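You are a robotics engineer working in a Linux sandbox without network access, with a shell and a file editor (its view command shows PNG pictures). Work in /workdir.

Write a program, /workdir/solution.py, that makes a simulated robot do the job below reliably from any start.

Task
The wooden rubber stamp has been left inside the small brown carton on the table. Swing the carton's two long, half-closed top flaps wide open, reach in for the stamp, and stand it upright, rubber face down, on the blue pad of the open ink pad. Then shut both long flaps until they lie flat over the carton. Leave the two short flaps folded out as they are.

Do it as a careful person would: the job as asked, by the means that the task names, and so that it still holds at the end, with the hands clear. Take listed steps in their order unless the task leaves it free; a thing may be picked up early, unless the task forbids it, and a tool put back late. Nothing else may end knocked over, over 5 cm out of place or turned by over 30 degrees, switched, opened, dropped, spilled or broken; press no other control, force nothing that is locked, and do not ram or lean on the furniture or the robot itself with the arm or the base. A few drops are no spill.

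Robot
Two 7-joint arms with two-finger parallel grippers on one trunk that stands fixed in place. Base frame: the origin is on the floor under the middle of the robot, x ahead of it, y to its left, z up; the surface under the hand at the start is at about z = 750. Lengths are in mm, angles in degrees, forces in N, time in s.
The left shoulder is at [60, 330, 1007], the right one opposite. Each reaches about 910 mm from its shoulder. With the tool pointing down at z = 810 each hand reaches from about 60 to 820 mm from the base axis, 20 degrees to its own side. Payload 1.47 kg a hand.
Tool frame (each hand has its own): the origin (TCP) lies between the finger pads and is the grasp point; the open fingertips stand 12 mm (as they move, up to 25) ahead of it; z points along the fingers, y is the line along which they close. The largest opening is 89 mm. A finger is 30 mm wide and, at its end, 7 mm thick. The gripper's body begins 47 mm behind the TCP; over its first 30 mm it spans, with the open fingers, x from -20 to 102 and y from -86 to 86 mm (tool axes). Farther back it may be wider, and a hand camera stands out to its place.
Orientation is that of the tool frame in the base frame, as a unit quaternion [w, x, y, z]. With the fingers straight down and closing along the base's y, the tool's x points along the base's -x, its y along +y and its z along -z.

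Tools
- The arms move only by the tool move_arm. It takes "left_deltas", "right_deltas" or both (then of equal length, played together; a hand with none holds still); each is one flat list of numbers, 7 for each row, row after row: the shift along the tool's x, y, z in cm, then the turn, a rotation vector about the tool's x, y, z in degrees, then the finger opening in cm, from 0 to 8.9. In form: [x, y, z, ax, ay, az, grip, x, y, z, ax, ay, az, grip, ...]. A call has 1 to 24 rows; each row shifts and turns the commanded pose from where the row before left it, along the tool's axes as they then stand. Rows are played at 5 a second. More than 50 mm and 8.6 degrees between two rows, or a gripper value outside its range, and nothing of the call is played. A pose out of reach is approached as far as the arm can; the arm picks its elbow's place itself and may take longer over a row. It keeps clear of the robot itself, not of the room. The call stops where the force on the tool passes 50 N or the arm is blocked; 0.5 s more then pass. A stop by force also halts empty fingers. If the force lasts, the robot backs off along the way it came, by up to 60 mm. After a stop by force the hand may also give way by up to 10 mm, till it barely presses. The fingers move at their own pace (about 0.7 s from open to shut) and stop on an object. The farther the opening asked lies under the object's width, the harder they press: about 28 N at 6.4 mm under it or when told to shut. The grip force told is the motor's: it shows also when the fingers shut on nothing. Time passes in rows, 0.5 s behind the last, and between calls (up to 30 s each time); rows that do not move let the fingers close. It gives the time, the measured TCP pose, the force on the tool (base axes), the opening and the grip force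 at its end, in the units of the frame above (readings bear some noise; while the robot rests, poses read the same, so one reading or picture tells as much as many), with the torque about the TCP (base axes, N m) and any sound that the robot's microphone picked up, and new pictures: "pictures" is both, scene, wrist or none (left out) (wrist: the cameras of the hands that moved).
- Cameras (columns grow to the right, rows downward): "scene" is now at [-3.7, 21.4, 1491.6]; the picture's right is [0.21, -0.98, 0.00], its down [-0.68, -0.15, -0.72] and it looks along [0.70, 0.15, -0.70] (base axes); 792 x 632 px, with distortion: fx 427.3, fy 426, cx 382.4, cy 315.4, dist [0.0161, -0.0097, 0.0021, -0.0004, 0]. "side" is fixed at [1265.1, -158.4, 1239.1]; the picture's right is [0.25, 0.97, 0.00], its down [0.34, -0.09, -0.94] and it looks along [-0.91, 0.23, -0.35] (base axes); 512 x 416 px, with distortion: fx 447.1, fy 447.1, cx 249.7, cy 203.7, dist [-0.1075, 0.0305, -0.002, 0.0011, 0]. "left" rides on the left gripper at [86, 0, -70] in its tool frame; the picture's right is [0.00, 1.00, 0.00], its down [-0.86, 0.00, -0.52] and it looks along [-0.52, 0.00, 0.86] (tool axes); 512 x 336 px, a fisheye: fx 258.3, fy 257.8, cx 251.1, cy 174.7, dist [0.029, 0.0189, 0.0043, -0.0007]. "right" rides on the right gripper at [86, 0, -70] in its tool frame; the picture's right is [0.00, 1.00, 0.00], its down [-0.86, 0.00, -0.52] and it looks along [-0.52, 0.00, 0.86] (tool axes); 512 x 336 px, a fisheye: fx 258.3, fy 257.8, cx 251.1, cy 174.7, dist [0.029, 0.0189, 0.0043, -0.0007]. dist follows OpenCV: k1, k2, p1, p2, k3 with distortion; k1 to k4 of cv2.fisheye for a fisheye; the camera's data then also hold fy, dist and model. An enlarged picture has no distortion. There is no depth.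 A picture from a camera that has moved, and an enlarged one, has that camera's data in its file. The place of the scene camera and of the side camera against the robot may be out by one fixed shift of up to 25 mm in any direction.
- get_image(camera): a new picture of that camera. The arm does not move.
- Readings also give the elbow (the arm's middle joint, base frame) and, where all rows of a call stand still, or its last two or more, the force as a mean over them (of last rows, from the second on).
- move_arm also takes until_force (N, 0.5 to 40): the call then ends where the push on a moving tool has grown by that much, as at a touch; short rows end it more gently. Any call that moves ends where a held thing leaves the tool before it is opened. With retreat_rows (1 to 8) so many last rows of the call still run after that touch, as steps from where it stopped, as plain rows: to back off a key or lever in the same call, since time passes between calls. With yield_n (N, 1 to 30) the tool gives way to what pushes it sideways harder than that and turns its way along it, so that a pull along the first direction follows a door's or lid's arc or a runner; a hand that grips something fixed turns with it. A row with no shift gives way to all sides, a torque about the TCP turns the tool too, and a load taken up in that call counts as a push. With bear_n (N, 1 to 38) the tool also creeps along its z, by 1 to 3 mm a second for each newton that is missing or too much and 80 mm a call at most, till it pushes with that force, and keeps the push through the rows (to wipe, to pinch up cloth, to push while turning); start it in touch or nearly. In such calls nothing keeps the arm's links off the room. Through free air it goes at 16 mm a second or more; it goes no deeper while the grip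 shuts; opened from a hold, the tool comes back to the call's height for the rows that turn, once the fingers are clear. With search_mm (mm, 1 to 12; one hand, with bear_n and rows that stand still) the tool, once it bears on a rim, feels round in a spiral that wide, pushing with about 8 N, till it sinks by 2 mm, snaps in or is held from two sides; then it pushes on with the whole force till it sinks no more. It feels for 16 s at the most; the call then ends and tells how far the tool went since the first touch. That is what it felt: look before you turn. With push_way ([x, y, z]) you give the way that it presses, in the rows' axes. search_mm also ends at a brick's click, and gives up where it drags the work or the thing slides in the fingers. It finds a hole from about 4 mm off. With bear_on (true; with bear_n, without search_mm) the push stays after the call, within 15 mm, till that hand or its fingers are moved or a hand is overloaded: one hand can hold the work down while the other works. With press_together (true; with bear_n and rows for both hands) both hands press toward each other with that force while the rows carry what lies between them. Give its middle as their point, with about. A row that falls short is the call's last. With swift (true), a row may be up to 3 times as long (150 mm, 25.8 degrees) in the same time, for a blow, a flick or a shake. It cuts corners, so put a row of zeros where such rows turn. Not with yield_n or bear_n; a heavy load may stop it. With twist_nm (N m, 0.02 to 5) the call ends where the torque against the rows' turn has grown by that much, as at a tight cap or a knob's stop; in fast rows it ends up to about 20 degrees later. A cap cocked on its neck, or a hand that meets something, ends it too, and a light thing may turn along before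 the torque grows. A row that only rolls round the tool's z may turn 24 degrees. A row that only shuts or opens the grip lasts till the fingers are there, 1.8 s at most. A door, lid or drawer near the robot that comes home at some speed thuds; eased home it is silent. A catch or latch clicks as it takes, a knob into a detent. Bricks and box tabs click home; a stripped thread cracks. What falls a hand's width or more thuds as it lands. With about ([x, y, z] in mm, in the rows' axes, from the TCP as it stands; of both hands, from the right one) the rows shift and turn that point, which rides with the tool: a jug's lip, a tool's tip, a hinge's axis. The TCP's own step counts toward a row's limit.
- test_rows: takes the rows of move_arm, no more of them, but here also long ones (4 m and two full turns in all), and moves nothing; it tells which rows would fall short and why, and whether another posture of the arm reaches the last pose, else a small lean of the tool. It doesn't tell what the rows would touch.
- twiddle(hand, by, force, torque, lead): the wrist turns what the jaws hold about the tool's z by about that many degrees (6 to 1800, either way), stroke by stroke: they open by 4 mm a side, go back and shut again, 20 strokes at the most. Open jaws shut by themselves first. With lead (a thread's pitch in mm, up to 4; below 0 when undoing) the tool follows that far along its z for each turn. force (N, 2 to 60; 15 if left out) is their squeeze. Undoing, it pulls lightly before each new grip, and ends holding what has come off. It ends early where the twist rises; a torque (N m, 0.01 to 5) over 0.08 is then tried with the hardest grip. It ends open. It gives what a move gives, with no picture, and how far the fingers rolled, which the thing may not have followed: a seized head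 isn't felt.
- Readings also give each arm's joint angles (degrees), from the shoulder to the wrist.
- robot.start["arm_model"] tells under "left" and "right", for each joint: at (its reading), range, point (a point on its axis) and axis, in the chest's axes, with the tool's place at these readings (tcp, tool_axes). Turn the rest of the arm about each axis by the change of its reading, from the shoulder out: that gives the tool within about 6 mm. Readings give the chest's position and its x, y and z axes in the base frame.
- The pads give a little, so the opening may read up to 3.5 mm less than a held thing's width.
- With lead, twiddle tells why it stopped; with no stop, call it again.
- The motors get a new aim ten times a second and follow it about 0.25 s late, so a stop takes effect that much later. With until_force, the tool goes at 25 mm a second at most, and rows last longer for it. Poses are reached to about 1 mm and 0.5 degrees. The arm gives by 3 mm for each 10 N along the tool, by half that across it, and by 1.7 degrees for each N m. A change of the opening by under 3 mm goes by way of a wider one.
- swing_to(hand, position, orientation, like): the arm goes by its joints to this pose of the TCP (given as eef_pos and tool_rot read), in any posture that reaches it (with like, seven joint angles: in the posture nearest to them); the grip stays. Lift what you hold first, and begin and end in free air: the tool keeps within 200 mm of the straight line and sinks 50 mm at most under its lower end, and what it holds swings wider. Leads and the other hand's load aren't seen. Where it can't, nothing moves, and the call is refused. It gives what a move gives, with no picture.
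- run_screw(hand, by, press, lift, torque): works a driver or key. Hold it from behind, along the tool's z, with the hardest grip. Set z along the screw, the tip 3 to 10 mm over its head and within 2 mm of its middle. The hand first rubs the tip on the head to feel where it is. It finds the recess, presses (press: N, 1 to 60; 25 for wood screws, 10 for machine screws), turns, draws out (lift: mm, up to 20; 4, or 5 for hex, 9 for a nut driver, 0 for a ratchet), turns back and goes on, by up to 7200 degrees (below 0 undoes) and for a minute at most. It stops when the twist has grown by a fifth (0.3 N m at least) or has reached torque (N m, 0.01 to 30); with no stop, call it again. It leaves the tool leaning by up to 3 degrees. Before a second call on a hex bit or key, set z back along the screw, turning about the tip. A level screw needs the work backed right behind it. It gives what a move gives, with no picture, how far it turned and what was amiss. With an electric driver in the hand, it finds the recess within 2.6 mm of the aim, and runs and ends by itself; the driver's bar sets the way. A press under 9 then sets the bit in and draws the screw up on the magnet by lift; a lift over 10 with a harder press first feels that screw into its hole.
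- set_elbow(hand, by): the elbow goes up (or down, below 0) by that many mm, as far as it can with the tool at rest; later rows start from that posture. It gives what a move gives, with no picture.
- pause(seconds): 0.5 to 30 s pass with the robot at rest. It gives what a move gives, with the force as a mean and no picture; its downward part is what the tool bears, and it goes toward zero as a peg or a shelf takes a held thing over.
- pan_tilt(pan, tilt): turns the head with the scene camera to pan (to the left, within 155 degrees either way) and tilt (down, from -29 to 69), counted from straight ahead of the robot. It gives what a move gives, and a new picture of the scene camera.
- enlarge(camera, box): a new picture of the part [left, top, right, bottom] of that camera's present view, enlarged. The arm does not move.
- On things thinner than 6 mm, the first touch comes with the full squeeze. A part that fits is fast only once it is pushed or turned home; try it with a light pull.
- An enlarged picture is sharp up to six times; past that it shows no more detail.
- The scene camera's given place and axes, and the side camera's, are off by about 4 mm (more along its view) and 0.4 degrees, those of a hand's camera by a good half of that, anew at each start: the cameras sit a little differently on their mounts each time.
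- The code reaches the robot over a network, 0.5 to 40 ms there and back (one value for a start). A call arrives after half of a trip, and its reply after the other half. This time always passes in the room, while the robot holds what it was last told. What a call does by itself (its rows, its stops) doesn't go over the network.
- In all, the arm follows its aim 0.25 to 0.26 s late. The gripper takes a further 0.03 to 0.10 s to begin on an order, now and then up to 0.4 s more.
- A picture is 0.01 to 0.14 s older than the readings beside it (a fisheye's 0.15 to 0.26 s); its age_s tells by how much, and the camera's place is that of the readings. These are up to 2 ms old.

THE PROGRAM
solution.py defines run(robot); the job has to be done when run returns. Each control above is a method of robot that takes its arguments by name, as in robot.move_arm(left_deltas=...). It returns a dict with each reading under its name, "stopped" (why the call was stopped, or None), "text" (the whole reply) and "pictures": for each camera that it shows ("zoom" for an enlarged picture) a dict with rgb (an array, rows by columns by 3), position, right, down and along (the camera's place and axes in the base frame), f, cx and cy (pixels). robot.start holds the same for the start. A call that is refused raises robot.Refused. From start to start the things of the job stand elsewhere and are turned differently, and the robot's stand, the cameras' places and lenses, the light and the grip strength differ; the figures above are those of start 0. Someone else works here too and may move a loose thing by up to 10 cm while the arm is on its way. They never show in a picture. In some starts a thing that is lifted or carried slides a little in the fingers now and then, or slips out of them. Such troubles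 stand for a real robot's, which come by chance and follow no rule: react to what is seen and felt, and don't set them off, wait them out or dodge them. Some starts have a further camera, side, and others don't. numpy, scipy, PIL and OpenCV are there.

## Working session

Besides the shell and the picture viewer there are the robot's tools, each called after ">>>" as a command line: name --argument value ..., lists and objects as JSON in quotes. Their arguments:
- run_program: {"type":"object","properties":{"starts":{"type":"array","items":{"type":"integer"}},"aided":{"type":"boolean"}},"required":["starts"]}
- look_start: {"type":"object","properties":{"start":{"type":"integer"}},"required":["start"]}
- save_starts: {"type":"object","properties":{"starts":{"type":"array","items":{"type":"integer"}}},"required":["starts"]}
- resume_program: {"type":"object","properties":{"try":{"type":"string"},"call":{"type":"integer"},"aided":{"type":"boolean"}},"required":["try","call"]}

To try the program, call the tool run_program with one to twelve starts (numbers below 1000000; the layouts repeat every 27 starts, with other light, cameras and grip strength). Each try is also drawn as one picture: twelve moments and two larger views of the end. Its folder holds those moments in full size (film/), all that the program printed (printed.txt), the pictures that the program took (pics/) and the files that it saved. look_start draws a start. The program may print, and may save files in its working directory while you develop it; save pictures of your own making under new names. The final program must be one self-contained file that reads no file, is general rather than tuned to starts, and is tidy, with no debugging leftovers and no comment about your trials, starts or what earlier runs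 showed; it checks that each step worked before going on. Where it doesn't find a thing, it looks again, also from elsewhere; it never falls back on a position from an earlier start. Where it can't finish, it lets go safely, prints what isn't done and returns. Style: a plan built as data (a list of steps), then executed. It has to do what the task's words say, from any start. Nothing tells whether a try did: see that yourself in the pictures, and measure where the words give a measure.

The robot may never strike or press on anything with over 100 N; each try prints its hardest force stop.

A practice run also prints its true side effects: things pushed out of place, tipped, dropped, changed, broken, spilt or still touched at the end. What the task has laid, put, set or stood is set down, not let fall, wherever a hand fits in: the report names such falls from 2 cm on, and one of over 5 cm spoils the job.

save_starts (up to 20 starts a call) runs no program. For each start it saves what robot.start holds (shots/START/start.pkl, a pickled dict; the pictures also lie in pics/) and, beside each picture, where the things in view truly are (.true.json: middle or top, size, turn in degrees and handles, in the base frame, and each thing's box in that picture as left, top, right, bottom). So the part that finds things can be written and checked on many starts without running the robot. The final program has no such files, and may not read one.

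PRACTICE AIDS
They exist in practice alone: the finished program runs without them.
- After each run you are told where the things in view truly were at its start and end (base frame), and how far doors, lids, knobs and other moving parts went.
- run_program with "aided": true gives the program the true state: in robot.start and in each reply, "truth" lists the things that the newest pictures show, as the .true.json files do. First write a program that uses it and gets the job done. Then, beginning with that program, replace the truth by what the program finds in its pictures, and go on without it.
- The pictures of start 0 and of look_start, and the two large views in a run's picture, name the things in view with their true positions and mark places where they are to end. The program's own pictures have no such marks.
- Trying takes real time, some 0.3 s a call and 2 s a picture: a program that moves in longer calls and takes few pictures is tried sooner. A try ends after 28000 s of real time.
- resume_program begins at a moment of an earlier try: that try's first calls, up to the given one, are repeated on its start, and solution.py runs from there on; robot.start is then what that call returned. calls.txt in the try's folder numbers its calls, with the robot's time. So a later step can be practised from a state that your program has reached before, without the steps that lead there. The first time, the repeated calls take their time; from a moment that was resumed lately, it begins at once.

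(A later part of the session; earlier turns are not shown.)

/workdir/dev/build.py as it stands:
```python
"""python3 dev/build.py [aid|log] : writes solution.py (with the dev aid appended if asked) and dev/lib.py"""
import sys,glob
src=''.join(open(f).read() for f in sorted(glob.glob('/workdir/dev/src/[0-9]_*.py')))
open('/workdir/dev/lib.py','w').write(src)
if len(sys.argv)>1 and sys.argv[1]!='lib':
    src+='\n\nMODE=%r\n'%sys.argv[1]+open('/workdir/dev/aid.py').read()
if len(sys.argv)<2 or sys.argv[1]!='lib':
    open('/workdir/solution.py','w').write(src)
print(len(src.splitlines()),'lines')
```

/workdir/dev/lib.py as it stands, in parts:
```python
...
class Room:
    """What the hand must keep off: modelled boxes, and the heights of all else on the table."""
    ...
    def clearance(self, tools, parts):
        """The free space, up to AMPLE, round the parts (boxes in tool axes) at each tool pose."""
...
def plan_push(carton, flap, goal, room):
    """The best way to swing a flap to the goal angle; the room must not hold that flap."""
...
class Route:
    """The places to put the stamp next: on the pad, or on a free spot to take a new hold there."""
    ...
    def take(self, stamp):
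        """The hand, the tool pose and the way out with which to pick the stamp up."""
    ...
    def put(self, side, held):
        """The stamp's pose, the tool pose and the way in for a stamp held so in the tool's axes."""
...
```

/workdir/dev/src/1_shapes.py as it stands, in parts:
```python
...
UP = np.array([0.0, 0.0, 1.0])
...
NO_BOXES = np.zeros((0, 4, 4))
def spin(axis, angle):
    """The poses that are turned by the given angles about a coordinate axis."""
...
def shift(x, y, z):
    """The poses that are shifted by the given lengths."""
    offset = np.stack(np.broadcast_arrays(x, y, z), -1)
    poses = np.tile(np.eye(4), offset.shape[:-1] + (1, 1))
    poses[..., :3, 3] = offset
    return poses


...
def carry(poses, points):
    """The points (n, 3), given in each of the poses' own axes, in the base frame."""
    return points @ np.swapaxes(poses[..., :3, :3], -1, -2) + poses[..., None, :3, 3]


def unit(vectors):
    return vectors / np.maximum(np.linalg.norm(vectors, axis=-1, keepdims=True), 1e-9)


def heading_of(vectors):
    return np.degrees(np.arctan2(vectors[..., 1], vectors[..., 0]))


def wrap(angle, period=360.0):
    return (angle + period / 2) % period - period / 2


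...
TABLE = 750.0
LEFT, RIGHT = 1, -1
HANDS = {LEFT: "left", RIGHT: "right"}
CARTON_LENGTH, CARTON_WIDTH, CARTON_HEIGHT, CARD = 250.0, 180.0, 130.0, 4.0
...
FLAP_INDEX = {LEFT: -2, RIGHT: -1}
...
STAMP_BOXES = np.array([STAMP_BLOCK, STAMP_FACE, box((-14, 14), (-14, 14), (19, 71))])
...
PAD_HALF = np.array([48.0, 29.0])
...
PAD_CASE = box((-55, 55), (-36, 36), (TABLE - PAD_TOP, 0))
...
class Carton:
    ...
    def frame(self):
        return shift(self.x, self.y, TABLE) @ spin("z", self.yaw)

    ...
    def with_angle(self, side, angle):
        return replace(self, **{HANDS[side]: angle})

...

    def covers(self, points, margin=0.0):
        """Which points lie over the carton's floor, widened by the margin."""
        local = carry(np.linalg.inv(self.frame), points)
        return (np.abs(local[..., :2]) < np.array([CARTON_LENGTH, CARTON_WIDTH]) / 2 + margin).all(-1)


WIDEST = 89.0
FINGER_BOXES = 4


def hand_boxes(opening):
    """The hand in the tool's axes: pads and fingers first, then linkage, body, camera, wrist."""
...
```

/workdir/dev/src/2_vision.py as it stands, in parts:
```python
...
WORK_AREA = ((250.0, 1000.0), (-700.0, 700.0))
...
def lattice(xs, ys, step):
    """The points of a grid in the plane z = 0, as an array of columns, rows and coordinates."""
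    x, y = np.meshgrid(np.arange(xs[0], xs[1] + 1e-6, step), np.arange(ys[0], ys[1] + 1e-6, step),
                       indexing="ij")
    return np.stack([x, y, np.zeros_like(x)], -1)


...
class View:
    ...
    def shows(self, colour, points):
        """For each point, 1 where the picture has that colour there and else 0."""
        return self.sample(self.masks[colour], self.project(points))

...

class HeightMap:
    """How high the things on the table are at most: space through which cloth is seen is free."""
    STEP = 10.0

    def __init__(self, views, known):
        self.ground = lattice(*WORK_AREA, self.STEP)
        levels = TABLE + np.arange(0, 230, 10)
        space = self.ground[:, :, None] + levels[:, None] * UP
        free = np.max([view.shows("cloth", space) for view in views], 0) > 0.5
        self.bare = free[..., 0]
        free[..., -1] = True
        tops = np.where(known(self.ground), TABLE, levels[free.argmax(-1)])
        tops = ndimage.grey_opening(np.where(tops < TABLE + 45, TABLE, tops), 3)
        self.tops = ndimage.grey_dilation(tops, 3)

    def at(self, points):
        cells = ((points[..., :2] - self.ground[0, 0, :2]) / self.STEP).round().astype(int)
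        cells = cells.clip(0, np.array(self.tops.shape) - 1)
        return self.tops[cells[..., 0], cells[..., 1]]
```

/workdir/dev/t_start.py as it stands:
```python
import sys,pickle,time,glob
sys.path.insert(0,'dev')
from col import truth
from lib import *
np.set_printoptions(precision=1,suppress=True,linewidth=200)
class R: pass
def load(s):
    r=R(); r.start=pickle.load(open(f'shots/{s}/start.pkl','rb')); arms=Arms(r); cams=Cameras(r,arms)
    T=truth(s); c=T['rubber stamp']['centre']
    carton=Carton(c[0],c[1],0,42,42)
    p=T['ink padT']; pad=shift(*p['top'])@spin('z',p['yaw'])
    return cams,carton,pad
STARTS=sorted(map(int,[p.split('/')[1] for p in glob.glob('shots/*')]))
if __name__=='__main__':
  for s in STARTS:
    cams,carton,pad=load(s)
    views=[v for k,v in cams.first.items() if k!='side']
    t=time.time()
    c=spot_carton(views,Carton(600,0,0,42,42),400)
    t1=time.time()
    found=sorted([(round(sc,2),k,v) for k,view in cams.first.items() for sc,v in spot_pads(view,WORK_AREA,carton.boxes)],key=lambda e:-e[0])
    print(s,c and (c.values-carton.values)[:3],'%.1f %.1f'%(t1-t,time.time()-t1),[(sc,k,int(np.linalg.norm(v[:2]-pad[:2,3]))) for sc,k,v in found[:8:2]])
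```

View /workdir/dev/t.png

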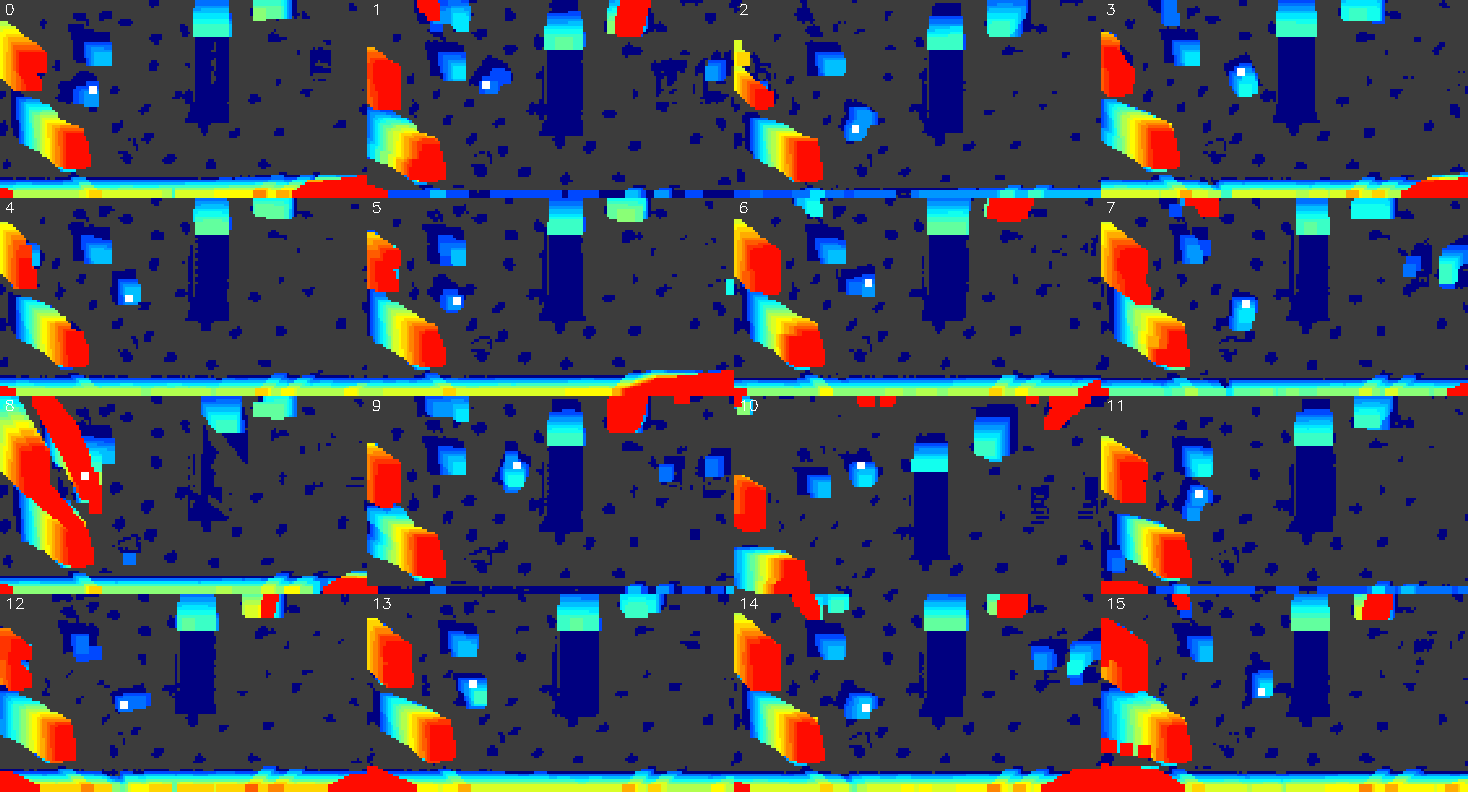

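```bash
cd /workdir && python3 - <<'EOF'
p='/workdir/dev/src/2_vision.py'
s=open(p).read()
old=s[s.index('class HeightMap:'):s.index('    def at(self, points):')]
new='''class HeightMap:
    """How high the other things on the table are at most: where cloth shows, space is free."""
    STEP = 10.0

    def __init__(self, views, carton, pad):
        self.ground = lattice(*WORK_AREA, self.STEP)
        levels = TABLE + np.arange(0, 230, 10)
        space = self.ground[:, :, None] + levels[:, None] * UP
        free = np.max([view.shows("cloth", space) for view in views], 0) > 0.5
        free[..., -1] = True
        tops = levels[free.argmax(-1)]
        self.bare = free[..., 0]
        table = np.zeros(tops.shape, np.uint8)
        cells = np.argwhere(ndimage.binary_opening(self.bare, iterations=2))[:, ::-1]
        cv2.fillConvexPoly(table, cv2.convexHull(cells.astype(np.int32)), 1)
        self.on_table = table > 0
        modelled = (within(carton.frame, self.ground, (CARTON_LENGTH / 2 + 120, CARTON_WIDTH / 2 + 50))
                    | within(pad, self.ground, PAD_HALF + (30, 100)) & (tops < TABLE + 120))
        tall = self.on_table & ~modelled & (tops > TABLE + 45)
        self.tops = ndimage.grey_dilation(ndimage.grey_opening(np.where(tall, tops, TABLE), 3), 3)

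'''
s=s.replace(old,new)
open(p,'w').write(s)
p='/workdir/dev/src/1_shapes.py'
s=open(p).read()
old=s[s.index('\n    def covers(self, points'):s.index('\n\nWIDEST = 89.0')]
s=s.replace(old,'')
s=s.replace('''def unit(vectors):''','''def within(frame, points, half):
    """Which points lie over the rectangle with these half sizes in the frame's x and y."""
    return (np.abs(carry(np.linalg.inv(frame), points)[..., :2]) < half).all(-1)


def unit(vectors):''')
open(p,'w').write(s)
EOF
python3 dev/build.py lib
cat > dev/t_plan.py <<'EOF'
from t_start import *
def desc(t):
    a=t[:3,2]; return 'h%d t%d%s'%(heading_of(t[:3,0]+a),np.degrees(np.arccos(-a[2])),'' if t[2,0]>=0 else 'b')
for s in list(map(int,sys.argv[1:])) or range(27):
    cams,carton,pad=load(s)
    views=[v for k,v in cams.first.items() if k!='side' or s==8]
    hm=HeightMap(views,carton,pad)
    t=time.time(); out=[]
    def room(c,flap=None,extra=NO_BOXES):
        b=c.boxes
        if flap: b=np.delete(b,FLAP_INDEX[flap],0)
        return Room(np.concatenate([b,[pad@PAD_CASE],extra]),hm)
    try:
        for flap in (RIGHT,LEFT):
            p=plan_push(carton,flap,168,room(carton,flap)); out.append('%s %s %.1f'%(HANDS[p.side][0],desc(p.hover),p.cost)); carton=carton.with_angle(flap,168)
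        t1=time.time()
        stamp=carton.frame@shift(0,0,4)@spin('z',-90)
        route=Route(pad,np.array([400.,60]),room(carton))
        for k in range(3):
            side,tool,way=route.take(stamp)
            held=np.linalg.inv(tool)@stamp
            stamp,tool2,way2=route.put(side,held)
            out.append('[%s %s c%.0f-> %s c%.0f %s ask%.0f]'%(HANDS[side][0],desc(tool),route.room.clearance(tool[None],hand_boxes(52))[0],desc(tool2),route.room.clearance(tool2[None],hand_boxes(52))[0],'back' if abs(way2[0,2,3]-tool2[2,3]-45)>1 else '',wrap(heading_of(stamp[:3,0])-heading_of(pad[:3,0]),180)))
            if stamp[2,3]>760 and stamp[2,2]>.9: break
        t2=time.time()
        for flap in (LEFT,RIGHT):
            p=plan_push(carton,flap,0,room(carton,flap,stamp@STAMP_BOXES)); out.append('%s %s %.1f'%(HANDS[p.side][0],desc(p.hover),p.cost)); carton=carton.with_angle(flap,0)
        out.append('%.1f %.1f %.1f'%(t1-t,t2-t1,time.time()-t2))
    except Snag as e: out.append(str(e))
    print(s,'|'.join(out),flush=True)
EOF
timeout 500 python3 dev/t_plan.py
```

```text
1018 lines
0 r h0 t25 2.8|l h0 t35 0.4|[l h0 t29 c11-> h-79 t29 c25  ask-0]|l h-75 t54 1.6|r h75 t54 2.2|1.0 1.9 2.8
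1 r h0 t25 2.9|l h0 t35 0.4|[l h0 t29 c11-> h-28 t29 c25  ask0]|l h-75 t54 1.8|r h75 t54 2.1|1.0 1.8 3.0
2 r h0 t25 2.8|l h0 t35 0.4|[l h0 t14 c11-> h-27 t15 c25  ask0]|l h-75 t54 1.6|r h75 t54 2.3|1.0 2.5 2.9
3 r h0 t25 2.8|l h0 t35 0.3|[l h-90 t14 c8-> h-64 t15 c7 back ask0]|l h-75 t54 1.8|r h75 t54 2.0|1.0 1.3 3.1
4 r h0 t25 2.8|l h0 t35 0.4|[l h0 t29 c11-> h7 t29 c25  ask0]|l h-75 t54 1.6|r h75 t54 2.2|1.1 2.1 2.9
5 r h0 t25 2.8|l h0 t35 0.3|[l h0 t29 c11-> h51 t29 c25  ask0]|l h-75 t54 1.8|r h75 t54 2.0|1.0 1.9 3.0
6 r h0 t25 2.8|l h0 t35 0.4|[l h0 t29 c11-> h-89 t29 c25  ask0]|l h-75 t54 1.6|r h75 t54 2.2|1.0 1.9 2.9
7 r h0 t25 2.8|l h0 t35 0.4|[l h0 t29 c11-> h-27 t29 c15  ask-10]|l h-75 t54 1.6|r h75 t54 2.2|1.0 1.7 3.1
8 r h0 t25 2.8|l h0 t35 0.4|[l h0 t29 c11-> h0 t29 c25  ask0]|l h-75 t54 1.6|r h75 t54 2.2|1.0 1.9 2.9
9 r h0 t25 2.9|l h0 t35 0.4|[r h0 t29 c11-> h-30 t29 c12 back ask-2]|[l h-80 t40 c12-> h-78 t40 c8 back ask0]|l h-75 t54 1.8|r h75 t54 2.1|1.0 4.1 3.0
10 r h0 t25 3.0|l h0 t35 0.5|[l h0 t29 c11-> h35 t29 c25  ask-0]|l h-75 t54 2.1|r h75 t54 2.3|0.9 1.4 2.9
11 r h0 t25 2.8|l h0 t35 0.4|[l h0 t29 c11-> h-33 t29 c25  ask-0]|l h-75 t54 1.6|r h75 t54 2.3|1.0 2.2 3.0
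12 r h0 t25 2.8|l h0 t35 0.3|[l h0 t29 c11-> h-71 t29 c25  ask0]|l h-75 t54 1.8|r h75 t54 2.0|1.0 2.1 3.0
13 r h0 t25 2.8|l h0 t35 0.4|[l h0 t29 c11-> h0 t29 c25  ask0]|l h-75 t54 1.6|r h75 t54 2.2|1.1 2.1 3.1
14 r h0 t25 2.8|l h0 t35 0.4|[r h0 t29 c11-> h66 t29 c11  ask0]|l h-75 t54 1.6|r h75 t54 2.2|1.0 2.3 2.9
15 r h0 t25 2.8|l h0 t35 0.4|[r h0 t29 c11-> h29 t29 c25  ask25]|[l h-59 t29 c25-> h-85 t29 c11 back ask0]|l h-75 t54 1.9|r h75 t54 2.2|1.0 5.0 2.9
16 r h0 t25 2.8|l h0 t35 0.4|[r h0 t29 c11-> h29 t29 c25  ask-41]|[l h-119 t50 c25-> h-79 t49 c14 back ask0]|l h-75 t54 1.6|r h75 t54 2.2|1.1 5.2 3.2
17 r h0 t25 2.8|l h0 t35 0.4|[l h0 t29 c11-> h-81 t29 c25  ask0]|l h-75 t54 1.6|r h75 t54 2.2|1.1 1.7 3.3
18 r h0 t25 2.8|l h0 t35 0.5|[l h0 t29 c11-> h-32 t29 c25  ask0]|l h-75 t54 1.5|r h75 t54 2.5|0.8 2.2 3.0
19 r h0 t25 2.7|l h0 t35 0.5|[l h0 t29 c11-> h117 t29 c25  ask0]|l h-75 t54 1.5|r h75 t54 2.4|1.1 1.5 3.4
20 r h0 t25 2.8|l h0 t35 0.5|[l h-60 t14 c8-> h0 t15 c25 back ask0]|l h-75 t54 1.5|r h75 t54 2.5|0.8 1.1 3.1
21 r h0 t25 2.8|l h0 t35 0.3|[l h-90 t14 c8-> h-86 t15 c10  ask0]|l h-75 t54 1.8|r h75 t54 2.0|1.0 1.4 3.0
22 r h0 t25 2.8|l h0 t35 0.4|[l h-60 t14 c8-> h27 t15 c21  ask-0]|l h-75 t54 1.6|r h75 t54 2.3|1.0 2.0 3.1
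23 r h0 t25 2.8|l h0 t35 0.4|[l h0 t29 c11-> h73 t29 c25  ask0]|l h-75 t54 1.6|r h75 t54 2.2|1.0 2.0 2.9
24 r h0 t25 2.8|l h0 t35 0.5|[r h0 t29 c11-> h-9 t29 c25  ask0]|l h-75 t54 1.5|r h75 t54 2.5|1.0 2.2 3.2
25 r h0 t25 2.8|l h0 t35 0.4|[r h0 t29 c11-> h-3 t29 c25  ask0]|l h-75 t54 1.6|r h75 t54 2.3|1.0 2.0 3.0
26 r h0 t25 2.8|l h0 t35 0.3|[l h0 t29 c11-> h-73 t29 c25  ask0]|l h-75 t54 1.8|r h75 t54 2.0|1.1 1.6 2.9
```

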